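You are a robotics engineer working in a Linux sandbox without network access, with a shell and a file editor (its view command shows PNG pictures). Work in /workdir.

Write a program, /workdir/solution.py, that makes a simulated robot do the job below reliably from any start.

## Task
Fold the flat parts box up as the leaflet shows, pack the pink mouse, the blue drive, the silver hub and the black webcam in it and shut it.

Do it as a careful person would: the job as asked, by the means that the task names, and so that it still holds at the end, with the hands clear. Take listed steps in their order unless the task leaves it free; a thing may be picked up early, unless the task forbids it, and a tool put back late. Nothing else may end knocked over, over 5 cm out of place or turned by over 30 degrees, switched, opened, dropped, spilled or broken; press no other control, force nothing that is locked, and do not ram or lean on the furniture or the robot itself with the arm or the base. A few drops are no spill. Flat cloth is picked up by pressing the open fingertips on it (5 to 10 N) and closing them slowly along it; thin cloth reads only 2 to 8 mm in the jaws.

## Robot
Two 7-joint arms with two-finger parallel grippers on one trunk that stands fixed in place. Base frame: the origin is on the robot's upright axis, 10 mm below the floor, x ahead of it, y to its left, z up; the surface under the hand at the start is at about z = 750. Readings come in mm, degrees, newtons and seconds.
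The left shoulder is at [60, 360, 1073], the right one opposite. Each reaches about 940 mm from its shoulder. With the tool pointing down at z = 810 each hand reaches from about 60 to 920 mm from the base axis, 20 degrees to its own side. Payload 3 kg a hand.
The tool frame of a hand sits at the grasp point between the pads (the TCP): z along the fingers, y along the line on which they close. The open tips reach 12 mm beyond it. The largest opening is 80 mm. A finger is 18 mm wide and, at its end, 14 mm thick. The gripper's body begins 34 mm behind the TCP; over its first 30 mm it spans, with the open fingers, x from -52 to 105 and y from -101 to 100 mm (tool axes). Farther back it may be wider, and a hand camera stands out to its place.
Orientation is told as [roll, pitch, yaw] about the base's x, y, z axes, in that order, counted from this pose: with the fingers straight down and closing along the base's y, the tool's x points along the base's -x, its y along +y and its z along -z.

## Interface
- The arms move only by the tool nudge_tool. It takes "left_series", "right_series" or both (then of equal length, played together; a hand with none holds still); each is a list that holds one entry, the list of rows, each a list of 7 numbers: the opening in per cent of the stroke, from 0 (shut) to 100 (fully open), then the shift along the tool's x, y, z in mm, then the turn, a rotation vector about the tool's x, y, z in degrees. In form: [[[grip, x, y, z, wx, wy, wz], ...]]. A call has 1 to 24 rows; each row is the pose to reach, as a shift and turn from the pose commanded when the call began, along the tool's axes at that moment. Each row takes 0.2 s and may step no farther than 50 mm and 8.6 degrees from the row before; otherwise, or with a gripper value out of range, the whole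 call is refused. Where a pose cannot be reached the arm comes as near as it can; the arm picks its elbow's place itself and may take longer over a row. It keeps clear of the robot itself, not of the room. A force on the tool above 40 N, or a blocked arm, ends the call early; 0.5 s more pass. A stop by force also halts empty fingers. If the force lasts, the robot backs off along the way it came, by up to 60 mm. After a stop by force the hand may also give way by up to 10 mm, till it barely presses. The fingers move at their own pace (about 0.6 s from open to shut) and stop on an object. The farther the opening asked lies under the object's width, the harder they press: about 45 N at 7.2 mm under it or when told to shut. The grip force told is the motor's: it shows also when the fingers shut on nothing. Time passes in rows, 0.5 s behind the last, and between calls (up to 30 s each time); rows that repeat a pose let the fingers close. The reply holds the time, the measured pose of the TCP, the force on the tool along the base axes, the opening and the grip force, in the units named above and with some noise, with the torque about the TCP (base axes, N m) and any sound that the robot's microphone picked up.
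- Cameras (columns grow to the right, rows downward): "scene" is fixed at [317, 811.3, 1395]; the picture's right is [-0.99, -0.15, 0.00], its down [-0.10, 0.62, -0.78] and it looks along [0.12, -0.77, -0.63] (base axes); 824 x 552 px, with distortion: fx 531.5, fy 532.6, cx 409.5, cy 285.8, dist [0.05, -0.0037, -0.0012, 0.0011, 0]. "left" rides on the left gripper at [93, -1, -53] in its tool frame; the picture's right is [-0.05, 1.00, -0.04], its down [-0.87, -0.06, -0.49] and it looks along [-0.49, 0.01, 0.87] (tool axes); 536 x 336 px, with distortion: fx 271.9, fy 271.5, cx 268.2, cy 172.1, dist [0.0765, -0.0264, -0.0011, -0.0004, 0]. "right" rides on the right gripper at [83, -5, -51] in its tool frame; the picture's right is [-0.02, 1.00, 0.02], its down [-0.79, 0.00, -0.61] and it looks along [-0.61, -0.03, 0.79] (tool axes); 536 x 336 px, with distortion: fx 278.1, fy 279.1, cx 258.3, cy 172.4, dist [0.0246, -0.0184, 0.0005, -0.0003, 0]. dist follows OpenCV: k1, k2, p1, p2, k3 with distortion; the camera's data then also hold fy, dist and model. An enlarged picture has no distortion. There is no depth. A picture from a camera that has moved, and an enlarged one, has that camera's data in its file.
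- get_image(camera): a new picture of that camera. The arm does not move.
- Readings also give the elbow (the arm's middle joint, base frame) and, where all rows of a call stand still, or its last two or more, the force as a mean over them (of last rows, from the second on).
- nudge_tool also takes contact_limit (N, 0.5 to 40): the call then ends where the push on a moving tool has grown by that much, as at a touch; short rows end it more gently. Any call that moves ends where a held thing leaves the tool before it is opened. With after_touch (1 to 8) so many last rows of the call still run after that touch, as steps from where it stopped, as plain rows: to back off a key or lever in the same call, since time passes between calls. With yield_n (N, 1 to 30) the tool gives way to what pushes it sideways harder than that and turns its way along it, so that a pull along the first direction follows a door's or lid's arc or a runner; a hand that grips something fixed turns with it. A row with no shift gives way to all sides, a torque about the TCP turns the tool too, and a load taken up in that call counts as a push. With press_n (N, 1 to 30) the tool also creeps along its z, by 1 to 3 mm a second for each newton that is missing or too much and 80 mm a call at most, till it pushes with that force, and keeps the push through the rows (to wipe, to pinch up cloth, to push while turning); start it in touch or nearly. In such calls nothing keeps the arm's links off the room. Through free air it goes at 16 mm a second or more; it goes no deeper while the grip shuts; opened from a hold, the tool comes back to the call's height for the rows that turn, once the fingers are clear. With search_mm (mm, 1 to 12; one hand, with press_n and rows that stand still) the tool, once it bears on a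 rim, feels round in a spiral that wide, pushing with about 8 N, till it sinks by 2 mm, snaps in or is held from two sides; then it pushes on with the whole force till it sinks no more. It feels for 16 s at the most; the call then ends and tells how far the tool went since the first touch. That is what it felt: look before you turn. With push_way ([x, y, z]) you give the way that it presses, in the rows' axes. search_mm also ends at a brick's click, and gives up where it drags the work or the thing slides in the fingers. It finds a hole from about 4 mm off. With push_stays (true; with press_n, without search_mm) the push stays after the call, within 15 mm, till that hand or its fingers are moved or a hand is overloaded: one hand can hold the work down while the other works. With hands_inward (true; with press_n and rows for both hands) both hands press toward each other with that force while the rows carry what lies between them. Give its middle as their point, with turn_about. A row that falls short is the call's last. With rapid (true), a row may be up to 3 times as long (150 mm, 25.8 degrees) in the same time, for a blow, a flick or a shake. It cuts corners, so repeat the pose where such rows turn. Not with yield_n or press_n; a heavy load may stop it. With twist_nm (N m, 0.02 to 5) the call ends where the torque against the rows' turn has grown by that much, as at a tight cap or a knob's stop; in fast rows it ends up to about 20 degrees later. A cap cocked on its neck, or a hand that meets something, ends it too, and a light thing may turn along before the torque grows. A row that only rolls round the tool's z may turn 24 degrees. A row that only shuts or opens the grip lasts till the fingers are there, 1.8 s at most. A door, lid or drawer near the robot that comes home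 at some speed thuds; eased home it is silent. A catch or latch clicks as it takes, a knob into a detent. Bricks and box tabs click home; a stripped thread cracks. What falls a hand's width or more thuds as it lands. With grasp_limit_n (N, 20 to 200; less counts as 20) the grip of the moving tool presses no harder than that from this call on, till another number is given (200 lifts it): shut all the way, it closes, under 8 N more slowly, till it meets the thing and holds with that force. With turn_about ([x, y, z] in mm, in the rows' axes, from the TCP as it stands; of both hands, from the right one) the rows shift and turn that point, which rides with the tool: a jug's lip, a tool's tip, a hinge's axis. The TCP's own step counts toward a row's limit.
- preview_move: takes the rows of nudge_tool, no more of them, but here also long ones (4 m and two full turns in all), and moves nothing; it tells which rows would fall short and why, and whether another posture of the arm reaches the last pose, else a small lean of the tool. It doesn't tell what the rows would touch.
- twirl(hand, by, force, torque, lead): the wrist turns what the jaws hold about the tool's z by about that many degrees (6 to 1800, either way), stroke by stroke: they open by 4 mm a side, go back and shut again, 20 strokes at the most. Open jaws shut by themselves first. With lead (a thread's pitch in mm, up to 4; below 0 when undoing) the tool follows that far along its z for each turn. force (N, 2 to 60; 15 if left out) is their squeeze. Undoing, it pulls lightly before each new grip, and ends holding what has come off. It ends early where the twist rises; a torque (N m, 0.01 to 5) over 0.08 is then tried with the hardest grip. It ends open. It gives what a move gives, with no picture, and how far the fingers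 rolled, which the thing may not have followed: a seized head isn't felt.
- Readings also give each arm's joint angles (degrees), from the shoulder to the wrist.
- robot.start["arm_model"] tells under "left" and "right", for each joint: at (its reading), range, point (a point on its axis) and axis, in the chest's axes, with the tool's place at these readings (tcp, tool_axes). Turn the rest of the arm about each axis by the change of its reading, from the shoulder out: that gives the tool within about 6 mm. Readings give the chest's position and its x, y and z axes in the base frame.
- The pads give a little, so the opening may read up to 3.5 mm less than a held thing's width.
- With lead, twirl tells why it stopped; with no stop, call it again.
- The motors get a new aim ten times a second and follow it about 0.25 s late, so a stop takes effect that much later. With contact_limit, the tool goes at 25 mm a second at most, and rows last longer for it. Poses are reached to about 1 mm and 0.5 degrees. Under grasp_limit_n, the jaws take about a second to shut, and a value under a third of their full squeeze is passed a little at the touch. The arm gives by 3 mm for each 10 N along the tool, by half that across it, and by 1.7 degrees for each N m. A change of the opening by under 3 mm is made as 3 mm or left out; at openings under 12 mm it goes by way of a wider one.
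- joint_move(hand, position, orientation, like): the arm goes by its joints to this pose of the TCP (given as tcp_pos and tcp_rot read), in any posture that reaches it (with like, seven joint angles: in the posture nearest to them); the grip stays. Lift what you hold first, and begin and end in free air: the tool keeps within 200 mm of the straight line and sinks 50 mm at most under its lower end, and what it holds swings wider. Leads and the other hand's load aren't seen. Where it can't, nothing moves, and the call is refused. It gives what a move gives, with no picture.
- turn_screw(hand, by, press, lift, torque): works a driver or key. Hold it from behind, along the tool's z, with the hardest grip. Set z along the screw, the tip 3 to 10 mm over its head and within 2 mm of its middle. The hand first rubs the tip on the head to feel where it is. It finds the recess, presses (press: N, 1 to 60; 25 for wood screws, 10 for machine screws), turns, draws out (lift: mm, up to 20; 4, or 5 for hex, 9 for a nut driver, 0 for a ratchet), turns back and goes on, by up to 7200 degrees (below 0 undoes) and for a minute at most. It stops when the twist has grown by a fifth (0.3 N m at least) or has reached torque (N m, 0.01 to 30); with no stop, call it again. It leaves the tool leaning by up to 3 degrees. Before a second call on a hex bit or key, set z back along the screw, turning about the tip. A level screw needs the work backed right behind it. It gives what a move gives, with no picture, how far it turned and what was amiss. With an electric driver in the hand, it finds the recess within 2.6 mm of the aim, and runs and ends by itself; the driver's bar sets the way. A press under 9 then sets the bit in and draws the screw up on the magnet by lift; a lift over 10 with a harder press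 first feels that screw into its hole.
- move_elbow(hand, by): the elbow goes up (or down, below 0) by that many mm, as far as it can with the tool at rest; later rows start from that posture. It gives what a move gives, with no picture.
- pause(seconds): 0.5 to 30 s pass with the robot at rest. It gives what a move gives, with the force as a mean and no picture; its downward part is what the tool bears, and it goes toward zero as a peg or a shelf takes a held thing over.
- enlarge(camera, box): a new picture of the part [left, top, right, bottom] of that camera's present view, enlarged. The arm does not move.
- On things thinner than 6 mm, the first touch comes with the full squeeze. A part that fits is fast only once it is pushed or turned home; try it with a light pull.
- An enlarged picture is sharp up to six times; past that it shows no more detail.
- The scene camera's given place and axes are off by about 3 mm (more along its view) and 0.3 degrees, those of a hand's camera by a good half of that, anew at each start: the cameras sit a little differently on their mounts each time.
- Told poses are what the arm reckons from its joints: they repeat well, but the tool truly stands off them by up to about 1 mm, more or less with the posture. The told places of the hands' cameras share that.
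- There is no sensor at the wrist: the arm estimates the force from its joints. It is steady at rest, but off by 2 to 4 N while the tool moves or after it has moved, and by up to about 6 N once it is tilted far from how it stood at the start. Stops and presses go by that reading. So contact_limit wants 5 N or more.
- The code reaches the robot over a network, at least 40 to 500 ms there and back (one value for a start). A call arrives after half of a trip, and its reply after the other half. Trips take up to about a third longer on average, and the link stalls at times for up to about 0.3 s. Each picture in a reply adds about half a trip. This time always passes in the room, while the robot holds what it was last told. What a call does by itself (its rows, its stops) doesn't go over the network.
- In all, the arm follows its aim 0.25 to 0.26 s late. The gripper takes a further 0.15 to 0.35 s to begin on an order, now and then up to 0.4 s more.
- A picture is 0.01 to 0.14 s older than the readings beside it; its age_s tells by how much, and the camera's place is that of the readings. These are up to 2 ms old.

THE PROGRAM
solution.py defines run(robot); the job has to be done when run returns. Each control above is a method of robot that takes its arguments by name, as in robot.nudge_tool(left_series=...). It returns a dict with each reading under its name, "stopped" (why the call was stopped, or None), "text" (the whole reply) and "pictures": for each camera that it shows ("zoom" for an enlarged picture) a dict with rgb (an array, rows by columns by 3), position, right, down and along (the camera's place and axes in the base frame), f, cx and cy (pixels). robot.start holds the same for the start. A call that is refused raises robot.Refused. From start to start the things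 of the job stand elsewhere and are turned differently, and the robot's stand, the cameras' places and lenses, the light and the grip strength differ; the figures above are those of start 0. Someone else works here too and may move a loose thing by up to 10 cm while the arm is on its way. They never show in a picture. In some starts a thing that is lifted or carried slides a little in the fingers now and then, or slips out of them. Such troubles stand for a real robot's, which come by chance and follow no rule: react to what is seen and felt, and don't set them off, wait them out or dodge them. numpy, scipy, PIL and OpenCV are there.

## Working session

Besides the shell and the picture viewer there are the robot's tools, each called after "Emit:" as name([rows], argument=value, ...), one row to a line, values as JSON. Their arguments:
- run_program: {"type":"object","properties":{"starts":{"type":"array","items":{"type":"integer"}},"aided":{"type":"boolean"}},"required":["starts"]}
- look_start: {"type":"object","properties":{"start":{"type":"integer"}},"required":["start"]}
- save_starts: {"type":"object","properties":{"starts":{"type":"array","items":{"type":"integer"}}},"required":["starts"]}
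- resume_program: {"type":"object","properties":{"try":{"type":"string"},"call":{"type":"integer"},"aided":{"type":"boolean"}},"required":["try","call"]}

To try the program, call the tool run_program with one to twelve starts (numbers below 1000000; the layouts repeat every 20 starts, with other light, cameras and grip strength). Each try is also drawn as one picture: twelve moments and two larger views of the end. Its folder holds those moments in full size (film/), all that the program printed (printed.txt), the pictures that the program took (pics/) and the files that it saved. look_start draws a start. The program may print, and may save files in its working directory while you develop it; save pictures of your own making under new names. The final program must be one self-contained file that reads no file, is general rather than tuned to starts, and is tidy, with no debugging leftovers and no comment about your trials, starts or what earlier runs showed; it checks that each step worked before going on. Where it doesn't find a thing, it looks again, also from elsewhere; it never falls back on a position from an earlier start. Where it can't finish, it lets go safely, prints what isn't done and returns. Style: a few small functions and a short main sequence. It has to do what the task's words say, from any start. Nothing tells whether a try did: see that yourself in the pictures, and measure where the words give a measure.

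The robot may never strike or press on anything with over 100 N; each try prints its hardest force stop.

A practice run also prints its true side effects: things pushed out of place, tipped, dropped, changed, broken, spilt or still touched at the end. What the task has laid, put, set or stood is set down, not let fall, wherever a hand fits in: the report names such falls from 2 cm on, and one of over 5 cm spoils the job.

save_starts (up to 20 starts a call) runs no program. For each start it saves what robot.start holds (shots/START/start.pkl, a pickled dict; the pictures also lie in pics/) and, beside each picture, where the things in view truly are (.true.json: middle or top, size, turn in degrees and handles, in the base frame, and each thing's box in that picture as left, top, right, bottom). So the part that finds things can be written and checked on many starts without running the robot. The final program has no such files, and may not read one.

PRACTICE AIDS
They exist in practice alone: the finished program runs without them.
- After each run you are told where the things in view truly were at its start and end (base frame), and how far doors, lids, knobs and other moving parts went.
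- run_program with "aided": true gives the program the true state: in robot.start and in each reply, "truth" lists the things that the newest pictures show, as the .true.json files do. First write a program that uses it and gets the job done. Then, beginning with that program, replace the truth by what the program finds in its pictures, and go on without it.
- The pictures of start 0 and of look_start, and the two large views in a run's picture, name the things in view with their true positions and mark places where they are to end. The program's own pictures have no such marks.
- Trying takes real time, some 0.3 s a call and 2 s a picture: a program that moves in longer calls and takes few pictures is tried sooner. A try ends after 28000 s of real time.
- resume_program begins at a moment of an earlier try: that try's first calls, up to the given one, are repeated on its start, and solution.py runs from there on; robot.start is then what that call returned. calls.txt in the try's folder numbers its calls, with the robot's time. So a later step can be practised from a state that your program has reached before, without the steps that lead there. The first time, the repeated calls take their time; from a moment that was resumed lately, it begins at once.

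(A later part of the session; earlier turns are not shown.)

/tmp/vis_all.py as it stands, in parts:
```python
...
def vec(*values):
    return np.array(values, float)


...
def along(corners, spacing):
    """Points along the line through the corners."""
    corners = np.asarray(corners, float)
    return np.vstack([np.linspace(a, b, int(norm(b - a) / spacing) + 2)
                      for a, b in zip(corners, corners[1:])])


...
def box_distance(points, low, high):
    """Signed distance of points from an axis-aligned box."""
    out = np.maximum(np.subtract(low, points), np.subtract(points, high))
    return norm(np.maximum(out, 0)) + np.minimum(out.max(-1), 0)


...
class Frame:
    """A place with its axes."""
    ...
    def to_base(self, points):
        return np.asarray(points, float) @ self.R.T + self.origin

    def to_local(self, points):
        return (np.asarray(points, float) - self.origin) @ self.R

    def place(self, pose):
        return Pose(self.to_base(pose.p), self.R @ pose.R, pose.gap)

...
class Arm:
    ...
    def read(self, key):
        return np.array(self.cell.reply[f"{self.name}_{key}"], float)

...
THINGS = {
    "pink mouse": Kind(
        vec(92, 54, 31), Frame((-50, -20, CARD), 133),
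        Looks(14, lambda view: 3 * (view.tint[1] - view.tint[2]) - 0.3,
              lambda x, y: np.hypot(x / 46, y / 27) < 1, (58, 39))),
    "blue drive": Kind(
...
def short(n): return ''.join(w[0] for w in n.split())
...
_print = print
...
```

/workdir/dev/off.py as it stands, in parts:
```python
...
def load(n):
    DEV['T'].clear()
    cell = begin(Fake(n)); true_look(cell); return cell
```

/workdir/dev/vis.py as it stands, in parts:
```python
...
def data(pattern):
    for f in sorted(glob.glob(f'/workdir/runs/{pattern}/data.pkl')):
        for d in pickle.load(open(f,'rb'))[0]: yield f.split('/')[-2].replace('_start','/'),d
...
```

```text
truly, at the start (base frame, mm): flat parts box middle [435.0, 172.0, 733.0], turned 6.0 degrees; pink mouse middle [452.0, -118.0, 746.0], turned 38.0 degrees; flat parts box inside top [435.0, 173.0, 734.0], turned 6.0 degrees; blue drive middle [638.0, -223.0, 739.0], turned 153.0 degrees; silver hub middle [618.0, -53.0, 740.0], turned -163.0 degrees; black webcam middle [361.0, -118.0, 745.0], turned 58.0 degrees; flat parts box right side middle [558.0, 184.0, 733.0], turned to 0.0 degrees (shut 90.0, open 0.0); flat parts box right back ear middle [548.0, 287.0, 733.0], turned to 0.0 degrees (shut 90.0, open 0.0); flat parts box back wall middle [424.0, 275.0, 733.0], turned to -0.0 degrees (shut 90.0, open 0.0); flat parts box right front ear middle [569.0, 78.0, 733.0], turned to -0.0 degrees (shut 90.0, open 0.0); flat parts box front wall middle [445.0, 68.0, 733.0], turned to -0.0 degrees (shut 90.0, open 0.0); flat parts box wall top middle [448.0, 42.0, 733.0], turned to -0.0 degrees (shut 90.0, open 0.0); flat parts box inner wall middle [451.0, 17.0, 733.0], turned to 0.0 degrees (shut 90.0, open 0.0);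 flat parts box left side middle [311.0, 159.0, 733.0], turned to 0.0 degrees (shut 90.0, open 0.0); box leaflet middle [795.0, 184.0, 864.0], turned -86.0 degrees; flat parts box right lid wing middle [528.0, 388.0, 733.0], turned to 0.0 degrees (shut 90.0, open 0.0)
truly, at the end (base frame, mm): flat parts box inside top [468.0, 228.0, 734.0], turned -7.0 degrees; flat parts box back wall middle [478.0, 309.0, 755.0], turned to 87.4 degrees (shut 90.0, open 0.0); flat parts box lid middle [469.0, 234.0, 774.0], turned to 95.1 degrees (shut 90.0, open 0.0); flat parts box left lid wing middle [373.0, 243.0, 757.0], turned to 93.0 degrees (shut 90.0, open 0.0); flat parts box left side middle [367.0, 239.0, 755.0], turned to 90.0 degrees (shut 90.0, open 0.0); flat parts box right side middle [569.0, 214.0, 755.0], turned to 90.2 degrees (shut 90.0, open 0.0); flat parts box wall top middle [458.0, 149.0, 778.0], turned to 85.9 degrees (shut 90.0, open 0.0)
truly, parts that move: flat parts box right side turns from 90 (shut) to 0 (open) degrees: 0 at the start, 0 to 162.5 on the way, 90.2 at the end; flat parts box right back ear turns from 90 (shut) to 0 (open) degrees: 0 at the start, -76.6 to 168.9 on the way, 89.4 at the end; flat parts box back wall turns from 90 (shut) to 0 (open) degrees: -0 at the start, -1.4 to 90.6 on the way, 87.4 at the end; flat parts box right front ear turns from 90 (shut) to 0 (open) degrees: -0 at the start, -76.3 to 150.7 on the way, 89.6 at the end; flat parts box front wall turns from 90 (shut) to 0 (open) degrees: -0 at the start, -0.1 to 90.6 on the way, 89.4 at the end; flat parts box wall top turns from 90 (shut) to 0 (open) degrees: -0 at the start, -0 to 98.3 on the way, 85.9 at the end; flat parts box inner wall turns from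 90 (shut) to 0 (open) degrees: 0 at the start, 0 to 109.4 on the way, 93.2 at the end; flat parts box left side turns from 90 (shut) to 0 (open) degrees: 0 at the start, 0 to 160.5 on the way, 90 at the end
@28 raise_left_s ls=67 e2,2,1 #48 rub_edge_ 40 N  R 
@349 roll_front_w fw=90 iw=99 lfe=90 rfe=90 wt=80 e3 #388 SND heard: click, click 
@649 pack bw ebw(-1,-2,-2),1,pm(-2,1,-88),bd(-2,2,-1),sh(0,-0,-1),bw>86(-2,-1,3),bw(-2,-1,0),1,pm(-2,1,-88),bd(-2,4,2),sh(0,-0,-1),bw(-7,3,1) R(ack webcam is not in the fingers) 
@687 shut bw=87 f=84 l=95 e1,shut86+92/1.00 
@747 end

start 169: the program ran to its end; ended at 1239 s after 732 calls; force stops 1, the hardest at 40 N; side effects: none; picture: runs/127_start169/film.png
truly, at the start (base frame, mm): flat parts box middle [434.0, 261.0, 733.0], turned 21.0 degrees; pink mouse middle [483.0, -56.0, 747.0], turned 158.0 degrees; flat parts box inside top [434.0, 263.0, 734.0], turned 21.0 degrees; blue drive middle [576.0, -207.0, 739.0], turned -40.0 degrees; silver hub middle [363.0, -105.0, 740.0], turned 102.0 degrees; black webcam middle [345.0, 20.0, 745.0], turned 89.0 degrees; flat parts box right side middle [550.0, 306.0, 733.0], turned to 0.0 degrees (shut 90.0, open 0.0); flat parts box right back ear middle [513.0, 402.0, 733.0], turned to 0.0 degrees (shut 90.0, open 0.0); flat parts box back wall middle [397.0, 359.0, 733.0], turned to -0.0 degrees (shut 90.0, open 0.0); flat parts box right front ear middle [588.0, 206.0, 733.0], turned to -0.0 degrees (shut 90.0, open 0.0); flat parts box front wall middle [471.0, 164.0, 733.0], turned to -0.0 degrees (shut 90.0, open 0.0); flat parts box wall top middle [481.0, 140.0, 733.0], turned to -0.0 degrees (shut 90.0, open 0.0); flat parts box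 right lid wing middle [468.0, 495.0, 733.0], turned to 0.0 degrees (shut 90.0, open 0.0); flat parts box inner wall middle [490.0, 116.0, 733.0], turned to 0.0 degrees (shut 90.0, open 0.0); flat parts box lid middle [362.0, 451.0, 733.0], turned to -0.0 degrees (shut 90.0, open 0.0); flat parts box left side middle [318.0, 217.0, 733.0], turned to 0.0 degrees (shut 90.0, open 0.0)
truly, at the end (base frame, mm): flat parts box middle [439.0, 289.0, 733.0], turned -10.0 degrees; flat parts box inside top [440.0, 291.0, 734.0], turned -10.0 degrees; flat parts box back wall middle [454.0, 371.0, 755.0], turned to 87.3 degrees (shut 90.0, open 0.0); flat parts box lid middle [441.0, 296.0, 774.0], turned to 95.1 degrees (shut 90.0, open 0.0); flat parts box left lid wing middle [345.0, 311.0, 757.0], turned to 91.4 degrees (shut 90.0, open 0.0); flat parts box left side middle [339.0, 307.0, 755.0], turned to 90.0 degrees (shut 90.0, open 0.0); flat parts box right side middle [539.0, 272.0, 755.0], turned to 90.4 degrees (shut 90.0, open 0.0); flat parts box wall top middle [426.0, 212.0, 778.0], turned to 85.8 degrees (shut 90.0, open 0.0); flat parts box lid flap middle [427.0, 220.0, 753.0], turned to 84.5 degrees (shut 90.0, open 0.0); flat parts box inner wall middle [426.0, 215.0, 756.0], turned to 93.3 degrees (shut 90.0, open 0.0); flat parts box front wall middle [425.0, 208.0, 755.0], turned to 89.4 degrees (shut 90.0, open 0.0)
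truly, parts that move: flat parts box right side turns from 90 (shut) to 0 (open) degrees: 0 at the start, 0 to 162 on the way, 90.4 at the end; flat parts box right back ear turns from 90 (shut) to 0 (open) degrees: 0 at the start, -76 to 169.4 on the way, 89.4 at the end; flat parts box back wall turns from 90 (shut) to 0 (open) degrees: -0 at the start, -1.4 to 90.6 on the way, 87.3 at the end; flat parts box right front ear turns from 90 (shut) to 0 (open) degrees: -0 at the start, -75.8 to 151.5 on the way, 89.6 at the end; flat parts box front wall turns from 90 (shut) to 0 (open) degrees: -0 at the start, -0.7 to 90.7 on the way, 89.4 at the end; flat parts box wall top turns from 90 (shut) to 0 (open) degrees: -0 at the start, -0 to 98.3 on the way, 85.8 at the end; flat parts box right lid wing turns from 90 (shut) to 0 (open) degrees: 0 at the start, 0 to 169.9 on the way, 91.8 at the end; flat parts box inner wall turns from 90 (shut) to 0 (open) degrees: 0 at the start, 0 to 107.9 on the way, 93.3 at the end
@28 raise_left_s ls=68 e1,0 #37 descend touch #56 rise 40 N  
@309 roll_front_w fw=89 iw=99 rfe=90 wt=80 e2 #348 SND heard: click, click 
@554 pack pm epm(0,-1,-88),0,pm>42(-1,0,-90),pm(-1,0,-90),0,pm>26(2,0,82),pm(2,0,88),0,pm>6(-5,1,-89) #565 carry slip R(pink mouse is not in the fingers) #586 carry slip R(pink mouse is not in the fingers) 
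@672 shut bw=87 f=84 lbe=89 l=95 e0,shut87+91/1.00 
@732 end

start 172: the program ran to its end; ended at 1418 s after 717 calls; force stops 0; side effects: none; picture: runs/127_start172/film.png
truly, at the start (base frame, mm): flat parts box middle [391.0, 219.0, 740.0], turned 3.0 degrees; pink mouse middle [449.0, -101.0, 755.0], turned -125.0 degrees; flat parts box inside top [391.0, 221.0, 741.0], turned 3.0 degrees; blue drive middle [458.0, -7.0, 747.0], turned -22.0 degrees; silver hub middle [618.0, -48.0, 747.0], turned -4.0 degrees; black webcam middle [589.0, 109.0, 752.0], turned 20.0 degrees; flat parts box right side middle [515.0, 225.0, 740.0], turned to 0.0 degrees (shut 90.0, open 0.0); flat parts box back wall middle [386.0, 323.0, 740.0], turned to -0.0 degrees (shut 90.0, open 0.0); flat parts box right back ear middle [510.0, 328.0, 740.0], turned to 0.0 degrees (shut 90.0, open 0.0); flat parts box front wall middle [396.0, 115.0, 740.0], turned to -0.0 degrees (shut 90.0, open 0.0); flat parts box right front ear middle [520.0, 118.0, 740.0], turned to -0.0 degrees (shut 90.0, open 0.0); flat parts box wall top middle [397.0, 89.0, 740.0], turned to -0.0 degrees (shut 90.0, open 0.0); flat parts box lid middle [381.0, 422.0, 740.0], turned to 0.0 degrees (shut 90.0, open 0.0); flat parts box right lid wing middle [495.0, 430.0, 740.0], turned to 0.0 degrees (shut 90.0, open 0.0); flat parts box left side middle [267.0, 213.0, 740.0], turned to 0.0 degrees (shut 90.0, open 0.0); flat parts box left back ear middle [262.0, 317.0, 740.0], turned to 0.0 degrees (shut 90.0, open 0.0)
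truly, at the end (base frame, mm): flat parts box inside top [413.0, 365.0, 741.0], turned -1.0 degrees; flat parts box back wall middle [415.0, 446.0, 763.0], turned to 87.4 degrees (shut 90.0, open 0.0); flat parts box lid middle [413.0, 371.0, 782.0], turned to 95.1 degrees (shut 90.0, open 0.0); flat parts box right lid wing middle [509.0, 366.0, 764.0], turned to 94.4 degrees (shut 90.0, open 0.0); flat parts box right side middle [515.0, 361.0, 763.0], turned to 90.4 degrees (shut 90.0, open 0.0); flat parts box left lid wing middle [318.0, 371.0, 764.0], turned to 94.6 degrees (shut 90.0, open 0.0); flat parts box left side middle [312.0, 366.0, 763.0], turned to 90.2 degrees (shut 90.0, open 0.0); flat parts box wall top middle [411.0, 285.0, 785.0], turned to 86.7 degrees (shut 90.0, open 0.0); flat parts box lid flap middle [411.0, 293.0, 760.0], turned to 84.5 degrees (shut 90.0, open 0.0); flat parts box inner wall middle [411.0, 289.0, 763.0], turned to 92.4 degrees (shut 90.0, open 0.0); flat parts box front wall middle [411.0, 282.0, 763.0], turned to 89.4 degrees (shut 90.0, open 0.0); box leaflet middle [767.0, 303.0, 871.0], turned -76.0 degrees
truly, parts that move: flat parts box right side turns from 90 (shut) to 0 (open) degrees: 0 at the start, 0 to 161.7 on the way, 90.4 at the end; flat parts box back wall turns from 90 (shut) to 0 (open) degrees: -0 at the start, -1.4 to 90.6 on the way, 87.4 at the end; flat parts box right back ear turns from 90 (shut) to 0 (open) degrees: 0 at the start, -75.2 to 167 on the way, 89.4 at the end; flat parts box front wall turns from 90 (shut) to 0 (open) degrees: -0 at the start, -0.1 to 90.7 on the way, 89.4 at the end; flat parts box right front ear turns from 90 (shut) to 0 (open) degrees: -0 at the start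, -75 to 149.9 on the way, 89.6 at the end; flat parts box wall top turns from 90 (shut) to 0 (open) degrees: -0 at the start, -0 to 98.2 on the way, 86.7 at the end; flat parts box lid turns from 90 (shut) to 0 (open) degrees: 0 at the start, -2.1 to 95.1 on the way, 95.1 at the end; flat parts box right lid wing turns from 90 (shut) to 0 (open) degrees: 0 at the start, 0 to 169.7 on the way, 94.4 at the end
@309 roll_front_w fw=89 iw=99 rfe=90 wt=80 e2 #341 rock_home slip #349 SND heard: click, click 
@616 pack bw ebw(-3,-3,-1),0,pm(-4,-0,-84),bd(2,-4,4),sh(-3,0,1),bw>30(-2,-1,0),bw(-2,-1,0),0,pm(-4,-0,-84),bd(2,-4,1),sh(-3,0,1),bw>12(8,-7,0) #626 carry slip R(ack webcam is not in the fingers) 
@656 shut bw=87 f=84 lbe=89 l=95 e1,shut87+92/1.00 
@717 end

start 174: the program ran to its end; ended at 1203 s after 702 calls; force stops 0; side effects: none; picture: runs/127_start174/film.png
truly, at the start (base frame, mm): flat parts box middle [458.0, 160.0, 745.0], turned -8.0 degrees; pink mouse middle [379.0, -285.0, 759.0], turned -151.0 degrees; flat parts box inside top [459.0, 162.0, 746.0], turned -8.0 degrees; blue drive middle [465.0, -179.0, 752.0], turned 73.0 degrees; silver hub middle [340.0, -162.0, 752.0], turned 83.0 degrees; black webcam middle [654.0, -156.0, 756.0], turned 142.0 degrees; box leaflet middle [772.0, 241.0, 876.0], turned -85.0 degrees; flat parts box right back ear middle [596.0, 246.0, 745.0], turned to 0.0 degrees (shut 90.0, open 0.0); flat parts box right side middle [581.0, 143.0, 745.0], turned to 0.0 degrees (shut 90.0, open 0.0); flat parts box right lid wing middle [600.0, 349.0, 745.0], turned to 0.0 degrees (shut 90.0, open 0.0); flat parts box right front ear middle [566.0, 37.0, 745.0], turned to -0.0 degrees (shut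 90.0, open 0.0); flat parts box back wall middle [473.0, 264.0, 745.0], turned to -0.0 degrees (shut 90.0, open 0.0); flat parts box lid middle [487.0, 362.0, 745.0], turned to 0.0 degrees (shut 90.0, open 0.0); flat parts box front wall middle [444.0, 57.0, 745.0], turned to -0.0 degrees (shut 90.0, open 0.0); flat parts box wall top middle [440.0, 31.0, 745.0], turned to -0.0 degrees (shut 90.0, open 0.0); flat parts box inner wall middle [437.0, 6.0, 745.0], turned to 0.0 degrees (shut 90.0, open 0.0)
truly, at the end (base frame, mm): flat parts box inside top [437.0, 294.0, 746.0], turned -8.0 degrees; flat parts box back wall middle [448.0, 374.0, 768.0], turned to 87.4 degrees (shut 90.0, open 0.0); flat parts box left back ear middle [372.0, 380.0, 767.0], turned to 89.4 degrees (shut 90.0, open 0.0); flat parts box lid middle [438.0, 299.0, 787.0], turned to 95.1 degrees (shut 90.0, open 0.0); flat parts box left lid wing middle [342.0, 310.0, 769.0], turned to 93.0 degrees (shut 90.0, open 0.0); flat parts box left side middle [336.0, 306.0, 768.0], turned to 89.8 degrees (shut 90.0, open 0.0); flat parts box right side middle [537.0, 279.0, 768.0], turned to 90.2 degrees (shut 90.0, open 0.0); flat parts box wall top middle [426.0, 215.0, 790.0], turned to 86.2 degrees (shut 90.0, open 0.0); flat parts box lid flap middle [427.0, 223.0, 765.0], turned to 84.4 degrees (shut 90.0, open 0.0); flat parts box inner wall middle [427.0, 218.0, 768.0], turned to 93.0 degrees (shut 90.0, open 0.0); flat parts box front wall middle [426.0, 211.0, 768.0], turned to 89.4 degrees (shut 90.0, open 0.0)
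truly, parts that move: flat parts box right back ear turns from 90 (shut) to 0 (open) degrees: 0 at the start, -77.3 to 168.9 on the way, 89.4 at the end; flat parts box right side turns from 90 (shut) to 0 (open) degrees: 0 at the start, 0 to 162.1 on the way, 90.2 at the end; flat parts box right lid wing turns from 90 (shut) to 0 (open) degrees: 0 at the start, 0 to 168.8 on the way, 92.5 at the end; flat parts box right front ear turns from 90 (shut) to 0 (open) degrees: -0 at the start, -76.8 to 150.2 on the way, 89.6 at the end; flat parts box back wall turns from 90 (shut) to 0 (open) degrees: -0 at the start, -1.4 to 90.6 on the way, 87.4 at the end; flat parts box lid turns from 90 (shut) to 0 (open) degrees: 0 at the start, -2.4 to 95.1 on the way, 95.1 at the end; flat parts box front wall turns from 90 (shut) to 0 (open) degrees: -0 at the start, -0.1 to 90.6 on the way, 89.4 at the end; flat parts box wall top turns from 90 (shut) to 0 (open) degrees: -0 at the start, -0 to 98.1 on the way, 86.2 at the end
@322 roll_front_w fw=89 iw=98 rfe=90 wt=80 e2 #361 SND heard: click, click 
@642 shut bw=87 f=84 l=95 e1,shut87+92/1.00 
@702 end

start 178: the program ran to its end; ended at 1465 s after 709 calls; force stops 0; side effects: none; picture: runs/127_start178/film.png
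truly, at the start (base frame, mm): flat parts box middle [489.0, 289.0, 749.0], turned 3.0 degrees; pink mouse middle [360.0, 57.0, 763.0], turned -171.0 degrees; flat parts box inside top [489.0, 291.0, 750.0], turned 3.0 degrees; blue drive middle [541.0, 39.0, 755.0], turned -10.0 degrees; silver hub middle [467.0, -138.0, 756.0], turned 119.0 degrees; black webcam middle [627.0, 33.0, 760.0], turned -67.0 degrees; flat parts box back wall middle [483.0, 394.0, 749.0], turned to -0.0 degrees (shut 90.0, open 0.0); flat parts box lid middle [478.0, 492.0, 749.0], turned to 0.0 degrees (shut 90.0, open 0.0); flat parts box right back ear middle [607.0, 400.0, 749.0], turned to 0.0 degrees (shut 90.0, open 0.0); flat parts box left back ear middle [360.0, 386.0, 749.0], turned to 0.0 degrees (shut 90.0, open 0.0); flat parts box right lid wing middle [592.0, 501.0, 749.0], turned to 0.0 degrees (shut 90.0, open 0.0); flat parts box inner wall middle [497.0, 134.0, 749.0], turned to 0.0 degrees (shut 90.0, open 0.0); flat parts box left lid wing middle [364.0, 489.0, 749.0], turned to 0.0 degrees (shut 90.0, open 0.0); flat parts box right side middle [613.0, 296.0, 749.0], turned to 0.0 degrees (shut 90.0, open 0.0); flat parts box left side middle [365.0, 283.0, 749.0], turned to 0.0 degrees (shut 90.0, open 0.0); flat parts box wall top middle [496.0, 159.0, 749.0], turned to -0.0 degrees (shut 90.0, open 0.0)
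truly, at the end (base frame, mm): flat parts box middle [448.0, 246.0, 749.0], turned -5.0 degrees; flat parts box inside top [449.0, 248.0, 750.0], turned -5.0 degrees; flat parts box back wall middle [456.0, 329.0, 771.0], turned to 87.4 degrees (shut 90.0, open 0.0); flat parts box lid middle [449.0, 254.0, 790.0], turned to 95.1 degrees (shut 90.0, open 0.0); flat parts box left lid wing middle [354.0, 260.0, 773.0], turned to 94.9 degrees (shut 90.0, open 0.0); flat parts box left side middle [348.0, 256.0, 771.0], turned to 90.5 degrees (shut 90.0, open 0.0); flat parts box right lid wing middle [544.0, 242.0, 773.0], turned to 94.8 degrees (shut 90.0, open 0.0); flat parts box right side middle [549.0, 237.0, 771.0], turned to 90.2 degrees (shut 90.0, open 0.0); flat parts box wall top middle [441.0, 168.0, 794.0], turned to 84.9 degrees (shut 90.0, open 0.0); flat parts box lid flap middle [442.0, 177.0, 769.0], turned to 84.5 degrees (shut 90.0, open 0.0); flat parts box inner wall middle [441.0, 172.0, 772.0], turned to 94.2 degrees (shut 90.0, open 0.0); flat parts box front wall middle [441.0, 165.0, 771.0], turned to 89.4 degrees (shut 90.0, open 0.0)
truly, parts that move: flat parts box back wall turns from 90 (shut) to 0 (open) degrees: -0 at the start, -1.4 to 90.6 on the way, 87.4 at the end; flat parts box lid turns from 90 (shut) to 0 (open) degrees: 0 at the start, -2.2 to 95.1 on the way, 95.1 at the end; flat parts box right back ear turns from 90 (shut) to 0 (open) degrees: 0 at the start, -76.3 to 171.7 on the way, 89.4 at the end; flat parts box left back ear turns from 90 (shut) to 0 (open) degrees: 0 at the start, -71 to 151.1 on the way, 89.4 at the end; flat parts box right lid wing turns from 90 (shut) to 0 (open) degrees: 0 at the start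, 0 to 171.1 on the way, 94.8 at the end; flat parts box inner wall turns from 90 (shut) to 0 (open) degrees: 0 at the start, 0 to 108.5 on the way, 94.2 at the end; flat parts box left lid wing turns from 90 (shut) to 0 (open) degrees: 0 at the start, 0 to 169.9 on the way, 94.9 at the end; flat parts box right side turns from 90 (shut) to 0 (open) degrees: 0 at the start, 0 to 162.5 on the way, 90.2 at the end
@312 roll_front_w fw=89 iw=97 rfe=90 wt=82 e1 #351 SND heard: click, click 
@557 pack pm epm(3,-0,-90),1,pm>89(-1,-1,-84),pm(1,1,-90),1,pm(-1,-1,-88) R(pink mouse is not in the fingers) 
@649 shut bw=87 f=84 l=95 e1,shut87+91/1.00 
@709 end
```

```bash
cd /workdir && tail -7 runs/127_start166/summary.txt | cut -c1-300; dev/lg 127 166 650 697 | cut -c1-130; ls runs/127_start166/film runs/127_start166/pics | tail -12
```

```text
@534 fold_wing lw lw=94 e2,4 
@564 pack pm epm(1,1,-89),1,pm(-1,1,-87) 
@583 pack bd ebd(-1,1,-1),1,pm(-3,2,-84),bd(1,-6,1) 
@601 pack sh esh(-3,1,1),2,pm(-1,2,-84),bd(2,-6,1),sh(-5,3,2) 
@619 pack bw ebw(1,2,1),2,pm(-1,2,-84),bd(2,-6,1),sh(-4,3,-1),bw>12(-8,8,-2) 
@637 shut bw=86 f=90 l=86 e2,shut86+87/1.00 
@696 park  
#650 descend l -0,328,56 ln22 F-0,-2,1 g79.6:0N oF-2,-0,18 box-1,-1,+0.2
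#651 descend l -0,328,10 ln22 F-1,-1,-0 g79.6:0N oF-2,-1,18 box-1,-1,+0.2
#652 swing_lid l -1,178,153 ln22 F-1,0,-2 g79.6:0N oF-2,0,18 box-1,-1,+0.2 l=6
#653 swing_lid l -1,36,141 ln26 F-1,-2,1 g79.8:0N oF-2,0,18 box-1,-1,+0.2 l=36
#654 swing_lid l -0,50,115 ln30 F-1,-1,3 g79.6:0N oF-3,-0,19 bw=91 l=39
#655 swing_lid r -0,-116,63 ln30 F1,2,1 g80.0:0N  box-1,-1,+0.2
#656 swing_lid l 0,54,63 ln40 F1,-3,3 g80.0:1N  box+1,-11,+0.2 lbe=90 l=49
#657 tuck_flap r 1,-51,166 ln30 F-0,-1,0 g80.0:0N  box-0,-12,+0.2
#658 tuck_flap r 1,-62,107 ln30 F0,-6,4 g80.0:0N  bw=84 f=93 l=65
#659 tuck_flap l 0,54,61 ln38 F0,2,-0 g80.0:1N  
#660 tuck_flap r 1,-62,101 ln30 F-0,-4,4 g80.0:0N  f=100
#661 tuck_flap l 0,54,60 ln36 F-1,2,1 g80.0:1N  
#662 tuck_flap r -0,-64,96 ln30 F-0,-3,4 g80.0:0N  
#663 tuck_flap l 0,53,59 ln34 F-0,3,0 g79.8:1N  f=102 l=68
#664 tuck_flap r 0,-66,91 ln30 F1,-3,3 g80.0:0N  
#665 tuck_flap l 0,52,58 ln32 F1,3,1 g80.0:1N  l=70
#666 tuck_flap r 0,-68,86 ln30 F0,-2,3 g80.0:0N  
#667 tuck_flap l 0,51,57 ln30 F-0,3,1 g80.0:1N  l=72
#668 tuck_flap r 0,-69,81 ln30 F1,-4,2 g80.0:0N  
#669 tuck_flap l 0,50,56 ln28 F-0,4,2 g80.0:0N  l=74
#670 tuck_flap r 0,-71,76 ln30 F0,-5,3 g80.0:0N  
#671 tuck_flap l 0,50,55 ln26 F-1,2,4 g80.0:0N  l=76
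#672 tuck_flap r 1,-72,71 ln30 F0,-2,2 g80.0:0N  
#673 tuck_flap l 0,49,54 ln24 F-0,2,3 g79.8:0N  l=78
#674 tuck_flap r 0,-73,65 ln30 F-0,-4,2 g80.0:0N  
#675 tuck_flap l 0,48,52 ln22 F-1,3,4 g80.0:0N  l=79
#676 tuck_flap r -0,-74,61 ln30 F-0,-3,2 g80.0:0N  bw=86 f=99
#677 tuck_flap l 0,48,51 ln20 F1,2,3 g80.0:1N  l=81
#678 tuck_flap r 0,-76,59 ln30 F0,-4,2 g80.0:0N  f=96
#679 tuck_flap l -0,48,49 ln18 F0,4,2 g80.0:1N  l=83
#680 tuck_flap r 0,-77,59 ln30 F1,-3,2 g80.0:0N  f=91
#681 tuck_flap l 0,47,48 ln16 F-2,3,1 g80.0:1N  l=85
#682 tuck_flap r -0,-77,59 ln30 F0,-0,1 g80.0:0N  
#683 tuck_flap l 0,46,48 ln14 F-2,3,1 g80.0:1N  
#684 tuck_flap r 0,-77,59 ln30 F0,0,1 g80.0:0N  
#685 tuck_flap r 0,-138,59 ln30 F0,2,1 g80.0:0N  box-1,-1,+0.2
#686 tuck_flap l 1,45,47 ln15 F-4,2,16 g80.0:1N  box-1,-1,+0.2
#687 tuck_flap l 1,45,47 ln15 F-4,2,15 g80.0:2N  box-1,-1,+0.2
#688 tuck_flap l -0,50,52 ln14 F-1,-0,-1 g79.6:0N  box-1,-1,+0.2
#689 rise r -0,-137,251 ln30 F-1,1,-0 g80.0:0N  box-1,-1,+0.2
#690 stand_by r 139,-653,300 ln5 F1,1,1 g80.0:0N  box-1,-1,+0.2
#691 stand_by r 61,-672,280 ln0 F0,-1,1 g80.0:0N  box-1,-1,+0.2
#692 rise l 0,48,250 ln14 F-1,-1,-1 g79.6:0N  box-1,-1,+0.2
#693 reach l -61,-41,251 ln0 F-1,1,-1 g79.6:0N  box-1,-1,+0.2
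   way 0 of 4
#695 views_ove l -60,-40,251 ln0 F-1,0,-1 g79.6:0N  box-1,-1,+0.2
===== park
#697 stand_by l -176,341,280 ln0 F-1,-1,-2 g79.6:0N  box-1,-1,+0.2
691_right.json
691_right.png
693_right.json
693_right.png
695_right.json
695_right.png
697_right.json
697_right.png
752_left.json
752_left.png
754_left.json
754_left.png
```

View /workdir/runs/127_start166/film.png

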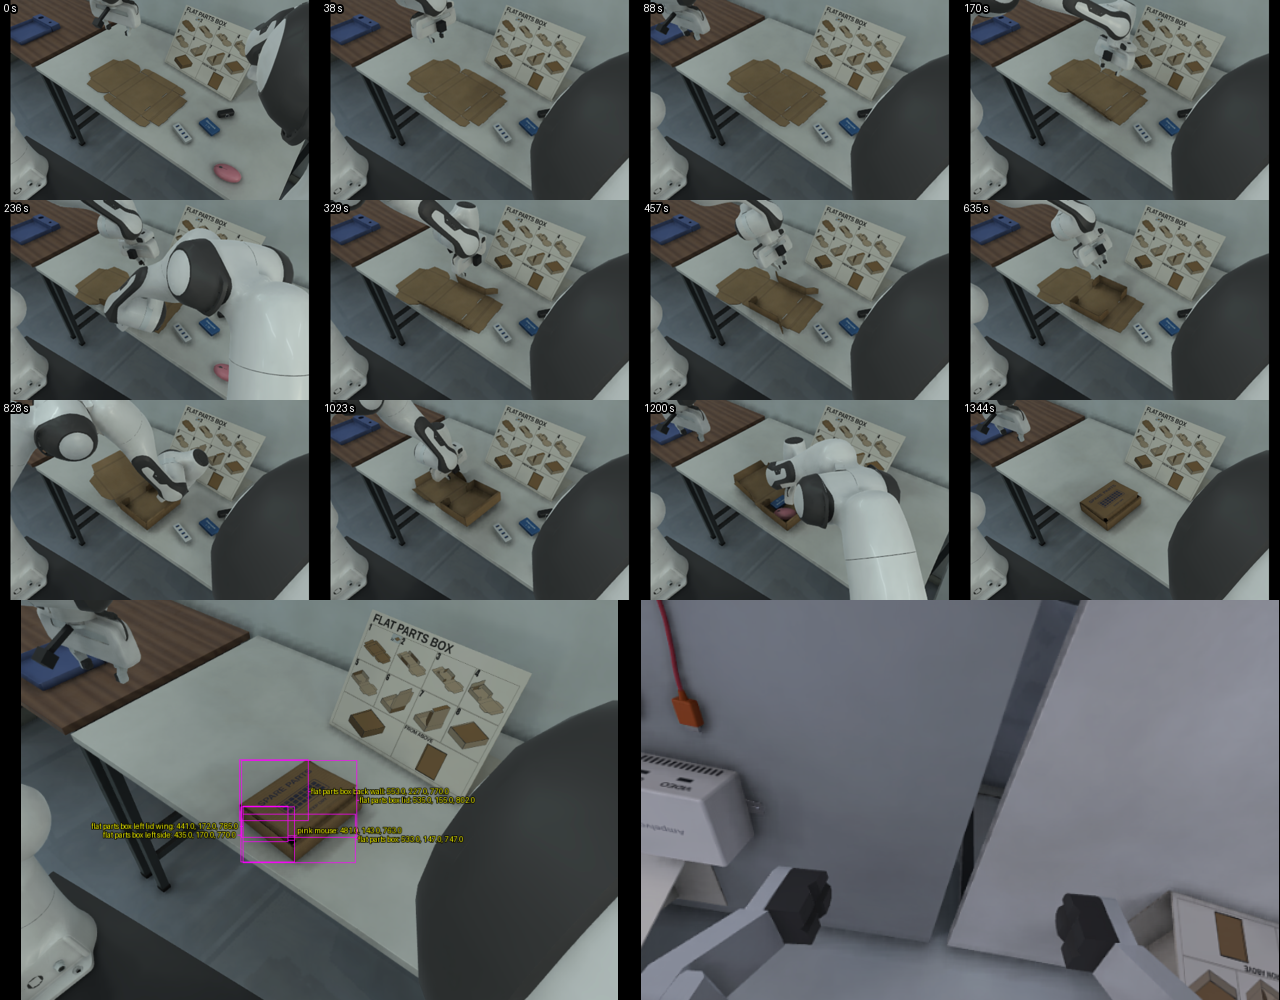

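```bash
cd /workdir && cat > dev/inbox.py <<'E'
"""true places of the things in the box before shutting"""
import sys,glob; A=sys.argv[1:]; sys.argv=sys.argv[:1]
exec(open('/workdir/dev/vis.py').read())
for r in A:
  for f in sorted(glob.glob(f'/workdir/runs/{r}_start*/data.pkl')):
    D=pickle.load(open(f,'rb'))[0]; d=[d for d in D if d['tag'][1] and d['tag'][1].startswith('shut')]
    if not d: continue
    T=d[0]['T']; b=T['flat parts box']; B=Frame(b['centre'],b['yaw']); out=[]
    for n in THINGS:
        t=T[n]; p=B.to_local(t['centre']); a=t['yaw']-B.yaw; sz=t.get('size')
        c=Frame(p,a).to_base(vec(*product((-.5,.5),(-.5,.5),(0,)))*sz)
        out.append('%s %.0f,%.0f,%.0f a%.0f s%.0fx%.0fx%.0f y%.0f'%(short(n),*p,a%360,*sz,c[:,1].min()))
    _print(f.split('/')[-2],' | '.join([out[0],out[3]]))
E
python3 dev/inbox.py 126 127; ls runs/127_start166/pics | tail -14 | head -4
```

```text
126_start144 pm -50,-21,18 a41 s56x96x33 y-76 | bw 21,-25,14 a313 s69x29x25 y-60
126_start145 pm -52,-17,18 a40 s50x86x32 y-66 | bw 20,-24,14 a314 s69x29x25 y-59
126_start146 pm -54,-16,16 a43 s55x94x29 y-69 | bw 20,-24,15 a314 s70x30x27 y-60
126_start149 pm -51,-17,17 a224 s58x99x32 y-73 | bw 23,-27,15 a134 s72x30x28 y-63
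126_start150 pm -50,-18,17 a220 s58x99x31 y-74 | bw 25,-28,16 a314 s77x33x28 y-67
126_start151 pm -53,-16,17 a221 s56x94x30 y-70 | bw 20,-24,14 a314 s72x30x24 y-60
126_start154 pm -44,-21,17 a224 s54x91x31 y-73 | bw 22,-25,14 a134 s70x29x26 y-60
126_start155 pm -48,-20,15 a43 s55x93x28 y-73 | bw 24,-27,14 a134 s77x33x26 y-66
126_start156 pm -54,-17,16 a224 s54x92x30 y-69 | bw 22,-26,14 a134 s70x30x26 y-61
126_start157 pm -51,-17,17 a45 s52x88x31 y-66 | bw 20,-23,15 a314 s67x29x26 y-57
126_start159 pm -54,-17,18 a43 s54x92x31 y-69 | bw 23,-27,15 a315 s76x32x27 y-65
127_start160 pm -52,-17,18 a43 s57x97x32 y-72 | bw 20,-26,15 a314 s72x30x26 y-62
127_start161 pm -50,-18,16 a41 s55x93x28 y-71 | bw 20,-25,14 a314 s70x30x25 y-60
127_start162 pm -51,-18,17 a218 s50x85x30 y-67 | bw 18,-23,15 a314 s71x30x26 y-59
127_start163 pm -46,-17,18 a42 s55x94x32 y-70 | bw 19,-22,17 a134 s72x30x28 y-59
127_start164 pm -51,-19,18 a42 s56x96x33 y-73 | bw 20,-24,14 a314 s69x29x25 y-59
127_start165 pm -53,-18,18 a40 s50x86x32 y-67 | bw 21,-23,14 a314 s69x29x25 y-58
127_start166 pm -51,-16,16 a43 s55x94x29 y-69 | bw 22,-23,15 a314 s70x30x27 y-58
127_start167 pm -52,-20,16 a42 s50x85x30 y-69 | bw 23,-27,15 a134 s67x28x27 y-61
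127_start169 pm -50,-19,17 a221 s58x99x32 y-75 | bw 22,-27,15 a134 s72x30x28 y-63
127_start172 pm -51,-20,18 a221 s50x85x33 y-68 | bw 21,-23,15 a314 s74x31x27 y-61
127_start174 pm -46,-20,17 a224 s54x91x31 y-71 | bw 22,-25,14 a134 s70x29x26 y-61
127_start178 pm -50,-19,17 a223 s54x92x31 y-72 | bw 20,-24,14 a314 s70x30x25 y-60
679_right.json
679_right.png
691_right.json
691_right.png
```

```bash
cd /workdir && sed -i "s/y%.0f'%(short(n),\*p,a%360,\*sz,c\[:,1\].min())/x%.0f:%.0f'%(short(n),*p,a%180,*sz,c[:,0].min(),c[:,0].max())/; s/\[out\[0\],out\[3\]\]/out[1:3]/" dev/inbox.py && python3 dev/inbox.py 125 126 127; python3 - <<'E'
from PIL import Image
a=Image.open('/workdir/runs/127_start166/pics/691_right.png').convert('RGB'); b=Image.open('/workdir/runs/127_start166/pics/693_right.png').convert('RGB')
m=Image.new('RGB',(1072,336)); m.paste(a,(0,0)); m.paste(b,(536,0)); m.save('/tmp/in166.png')
E
```

```text
125_start120 bd -20,48,10 a0 s77x46x16 x-58:19 | sh 56,25,10 a117 s83x28x17 x25:87
125_start121 bd -24,48,11 a0 s79x47x18 x-64:15 | sh 56,22,11 a117 s86x29x19 x24:89
125_start122 bd -21,47,10 a178 s71x43x16 x-57:16 | sh 56,23,10 a117 s85x29x17 x24:88
125_start123 bd -20,48,10 a0 s79x48x18 x-60:19 | sh 56,25,11 a118 s88x30x19 x22:90
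125_start127 bd -23,48,9 a179 s73x44x16 x-60:14 | sh 56,25,10 a116 s87x30x18 x23:89
125_start128 bd -22,48,10 a179 s73x44x17 x-58:15 | sh 55,24,10 a117 s84x29x17 x23:87
125_start130 bd -22,49,10 a1 s80x48x16 x-62:19 | sh 55,26,11 a117 s82x28x18 x24:86
125_start132 bd -19,48,10 a0 s78x47x17 x-58:20 | sh 57,23,10 a117 s90x31x18 x23:91
125_start133 bd -23,48,10 a179 s71x42x17 x-59:13 | sh 55,24,10 a117 s86x29x18 x23:88
125_start134 bd -19,49,10 a0 s78x47x17 x-58:20 | sh 56,25,10 a117 s84x29x17 x24:88
125_start138 bd -22,47,9 a179 s77x46x16 x-61:16 | sh 55,25,10 a116 s90x31x19 x21:88
126_start144 bd -21,46,10 a0 s75x45x16 x-59:16 | sh 55,22,11 a117 s84x29x18 x23:87
126_start145 bd -22,47,10 a0 s77x46x16 x-61:16 | sh 57,22,11 a117 s92x31x17 x22:91
126_start146 bd -22,47,10 a179 s78x47x17 x-62:17 | sh 58,22,11 a117 s93x32x18 x22:93
126_start149 bd -20,48,9 a179 s75x45x16 x-58:18 | sh 57,24,10 a116 s82x28x18 x26:87
126_start150 bd -19,47,10 a1 s80x48x16 x-60:21 | sh 57,25,11 a117 s82x28x18 x26:88
126_start151 bd -22,48,10 a1 s77x46x17 x-61:17 | sh 55,25,11 a117 s86x29x19 x23:88
126_start154 bd -20,48,10 a1 s78x47x17 x-59:20 | sh 56,24,10 a117 s84x29x17 x24:88
126_start155 bd -22,49,10 a0 s80x48x17 x-62:18 | sh 56,26,15 a117 s84x29x19 x24:88
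126_start156 bd -22,47,10 a0 s76x46x16 x-60:16 | sh 56,24,11 a117 s89x30x19 x22:89
126_start157 bd -19,48,10 a1 s78x47x17 x-59:20 | sh 56,23,10 a118 s88x30x17 x23:90
126_start159 bd -22,48,10 a179 s70x42x17 x-57:13 | sh 56,24,10 a117 s92x31x17 x21:90
127_start160 bd -20,48,10 a0 s77x46x16 x-58:19 | sh 55,24,10 a117 s83x28x17 x24:86
127_start161 bd -25,48,11 a179 s79x47x18 x-65:15 | sh 56,23,11 a116 s86x29x19 x24:88
127_start162 bd -20,48,10 a178 s71x43x16 x-56:16 | sh 57,23,10 a117 s85x29x17 x24:89
127_start163 bd -19,48,10 a1 s79x48x18 x-59:21 | sh 56,24,11 a117 s88x30x19 x23:89
127_start164 bd -22,48,10 a1 s75x45x16 x-60:16 | sh 57,23,11 a117 s84x29x18 x25:89
127_start165 bd -21,45,10 a3 s77x46x16 x-60:19 | sh 56,24,11 a117 s92x31x17 x21:91
127_start166 bd -21,50,10 a179 s78x47x17 x-60:19 | sh 58,23,11 a117 s93x32x18 x23:94
127_start167 bd -21,47,9 a0 s73x44x16 x-57:16 | sh 54,25,10 a117 s87x30x18 x21:87
127_start169 bd -22,48,9 a180 s75x45x16 x-59:16 | sh 55,25,10 a117 s82x28x18 x24:87
127_start172 bd -20,48,10 a0 s78x47x17 x-59:19 | sh 57,23,10 a117 s90x31x18 x23:91
127_start174 bd -19,48,10 a0 s78x47x17 x-58:20 | sh 57,23,10 a116 s84x29x17 x25:88
127_start178 bd -21,47,9 a0 s77x46x16 x-60:17 | sh 55,25,10 a116 s90x31x19 x21:89
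```

View /tmp/in166.png

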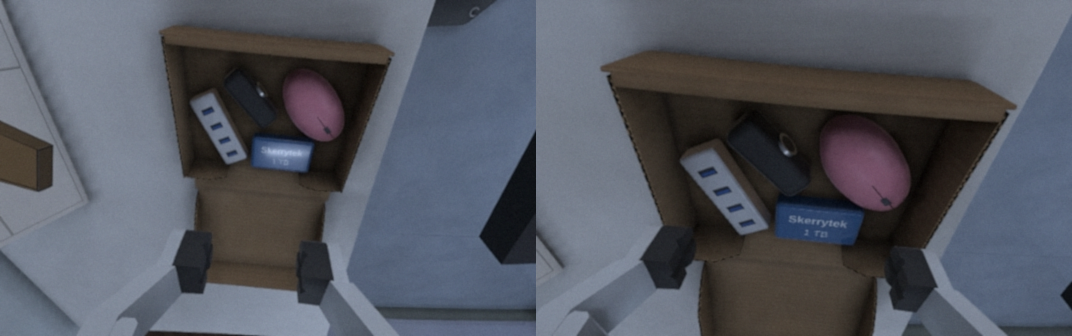

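```bash
cd /workdir && cat > dev/lay.py <<'E'
import sys; sys.argv=sys.argv[:1]
exec(open('/workdir/dev/vis.py').read())
from scipy.optimize import minimize
SZ=[vec(99,58,33),vec(80,48,18),vec(93,32,19),vec(77,33,28)]
def rim(k):
    a,b,_=SZ[k]/2
    if k==0: t=np.linspace(0,2*np.pi,60); return np.c_[a*np.cos(t),b*np.sin(t),0*t]
    return along([(a,b,0),(-a,b,0),(-a,-b,0),(a,-b,0),(a,b,0)],4)
def sd(k,P):
    a,b,_=SZ[k]/2
    if k==0: return cdist(P,RIM[0]).min(1)*np.sign(np.hypot(P[:,0]/a,P[:,1]/b)-1)
    return box_distance(P[:,:2],(-a,-b),(a,b))
RIM=[rim(k) for k in range(4)]
def fing(k,th,w):
    h=SZ[k][1]/2+3+th+(3 if k==3 else 0); return along([(w,h,0),(-w,h,0),(-w,-h,0),(w,-h,0),(w,h,0)],4)
def margins(x):
    F=[Frame((a,b,0),c) for a,b,c in x.reshape(4,3)]; m={}
    for k in range(4):
        P=F[k].to_base(RIM[k]); m['wing%d'%k]=91-np.abs(P[:,0]).max(); m['flap%d'%k]=P[:,1].min()+67; m['back%d'%k]=77-P[:,1].max()
        G=F[k].to_base(fing(k,26,11)); m['fw%d'%k]=min(100-np.abs(G[:,0]).max(),77-G[:,1].max(),G[:,1].min()+73.5)+(99 if 0 else 0)
        for j in range(k):
            m['t%d%d'%(k,j)]=min(sd(j,F[j].to_local(P)).min(),sd(k,F[k].to_local(F[j].to_base(RIM[j]))).min())
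            m['f%d%d'%(k,j)]=sd(j,F[j].to_local(F[k].to_base(fing(k,14,9)))).min()
    return m
x0=vec(*[v for k in THINGS.values() for v in (*k.place.origin[:2],k.place.yaw)])
show=lambda x:_print(x.round().reshape(4,3).tolist(),{k:round(float(v),1) for k,v in margins(x).items() if v<9})
show(x0)
E
python3 dev/lay.py
```

```text
[[-50.0, -20.0, 133.0], [-21.0, 48.0, 0.0], [56.0, 24.0, 117.0], [21.0, -25.0, 134.0]] {'wing0': 1.1, 'flap0': 5.8, 'fw0': 0.1, 'back1': 5.0, 'fw1': -24.0, 't10': 4.0, 'f10': 4.7, 'wing2': -0.4, 'back2': 4.3, 'fw2': -1.1, 't21': 1.6, 'f21': 7.8, 'flap3': 2.8, 'fw3': 6.9, 't30': 3.8, 'f30': -1.5, 'f32': -0.1}
```

```bash
cd /workdir && export OMP_NUM_THREADS=1 && python3 - <<'E'
s=open('dev/lay.py').read()
s=s.replace("m['fw%d'%k]=min(100-np.abs(G[:,0]).max(),77-G[:,1].max(),G[:,1].min()+73.5)+(99 if 0 else 0)","m['fw%d'%k]=3+min(100-np.abs(G[:,0]).max(),np.maximum(77-G[:,1],48-np.abs(G[:,0])).min(),G[:,1].min()+73.5)")
s+='''
def opt(x,lim=None):
    b=None if lim is None else [(v-lim,v+lim) for v in x]+[(None,None)]
    r=minimize(lambda v:-v[-1],np.r_[x,min(margins(x).values())],method='SLSQP',bounds=b,constraints=dict(type='ineq',fun=lambda v:vec(*margins(v[:-1]).values())-v[-1]),options=dict(maxiter=40,eps=.3))
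    return min(margins(r.x[:-1]).values()),r.x[:-1]
for lim in (6,15):
    m,x=opt(x0,lim); _print(round(m,1)); show(x)
def one(seed):
    g=np.random.default_rng(seed); X=[np.c_[g.uniform(-62,62,4),g.uniform(-40,50,4),g.uniform(0,180,4)].ravel() for _ in range(60)]
    return opt(max(X,key=lambda x:sum(min(v,0) for v in margins(x).values())))
import multiprocessing as mp
R=sorted(mp.get_context('fork').Pool(2).map(one,range(300)),key=lambda r:-r[0])
for m,x in R[:10]: _print(round(m,1),(x.round().reshape(4,3)).tolist())
'''
open('dev/lay.py','w').write(s)
E
time python3 dev/lay.py
```

```text
[[-50.0, -20.0, 133.0], [-21.0, 48.0, 0.0], [56.0, 24.0, 117.0], [21.0, -25.0, 134.0]] {'wing0': 1.1, 'flap0': 5.8, 'fw0': 3.1, 'back1': 5.0, 't10': 4.0, 'f10': 4.7, 'wing2': -0.4, 'back2': 4.3, 'fw2': 1.9, 't21': 1.6, 'f21': 7.8, 'flap3': 2.8, 't30': 3.8, 'f30': -1.5, 'f32': -0.1}
-0.2
[[-51.0, -23.0, 129.0], [-22.0, 48.0, 0.0], [56.0, 26.0, 114.0], [18.0, -20.0, 138.0]] {'wing0': 1.2, 'flap0': 1.1, 'fw0': -0.0, 'back1': 4.9, 't10': 5.8, 'f10': 6.8, 'wing2': 1.7, 'back2': 2.1, 'fw2': 1.8, 't21': 3.8, 'f21': 5.0, 'flap3': 8.5, 't30': 5.1, 'f30': -0.2, 't31': 6.4, 'f32': -0.0}
-4.3
[[-50.0, -23.0, 131.0], [-22.0, 48.0, 0.0], [55.0, 26.0, 114.0], [17.0, -24.0, 136.0]] {'wing0': 2.1, 'flap0': 2.1, 'fw0': 2.1, 'back1': 4.9, 't10': 5.5, 'f10': 5.6, 'wing2': 2.1, 'back2': 2.1, 'fw2': 2.2, 't21': 3.6, 'f21': 4.8, 'flap3': 4.8, 't30': 1.3, 'f30': -4.3, 'f32': 2.2}
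1.1 [[41.0, 46.0, 12.0], [42.0, -25.0, 92.0], [-43.0, -30.0, 1.0], [-37.0, 35.0, 137.0]]
0.8 [[-38.0, 40.0, 149.0], [46.0, 44.0, 12.0], [36.0, -26.0, 145.0], [-48.0, -27.0, 23.0]]
-0.0 [[-23.0, -19.0, 73.0], [47.0, 40.0, 10.0], [-43.0, 56.0, 173.0], [55.0, -25.0, 118.0]]
-0.1 [[-34.0, 37.0, 137.0], [32.0, -25.0, 149.0], [-42.0, -31.0, 153.0], [51.0, 40.0, 39.0]]
-0.1 [[-50.0, -26.0, 42.0], [44.0, -26.0, 148.0], [27.0, 38.0, 146.0], [-49.0, 43.0, 156.0]]
-0.1 [[26.0, 46.0, -9.0], [48.0, -23.0, 101.0], [-57.0, 12.0, 67.0], [-14.0, -24.0, 73.0]]
-0.2 [[-46.0, 42.0, 149.0], [17.0, -21.0, 116.0], [42.0, 48.0, 14.0], [-49.0, -28.0, 25.0]]
-0.3 [[-42.0, 48.0, 173.0], [-50.0, -22.0, -3.0], [39.0, -25.0, 18.0], [55.0, 35.0, 56.0]]
-0.4 [[-44.0, -18.0, 96.0], [35.0, 27.0, 21.0], [43.0, -32.0, 27.0], [-24.0, 54.0, 11.0]]
-0.4 [[-51.0, -23.0, 133.0], [43.0, -26.0, 32.0], [-8.0, 28.0, 114.0], [52.0, 39.0, 44.0]]
real	2m53.389s
user	5m25.911s
sys	0m0.165s
```

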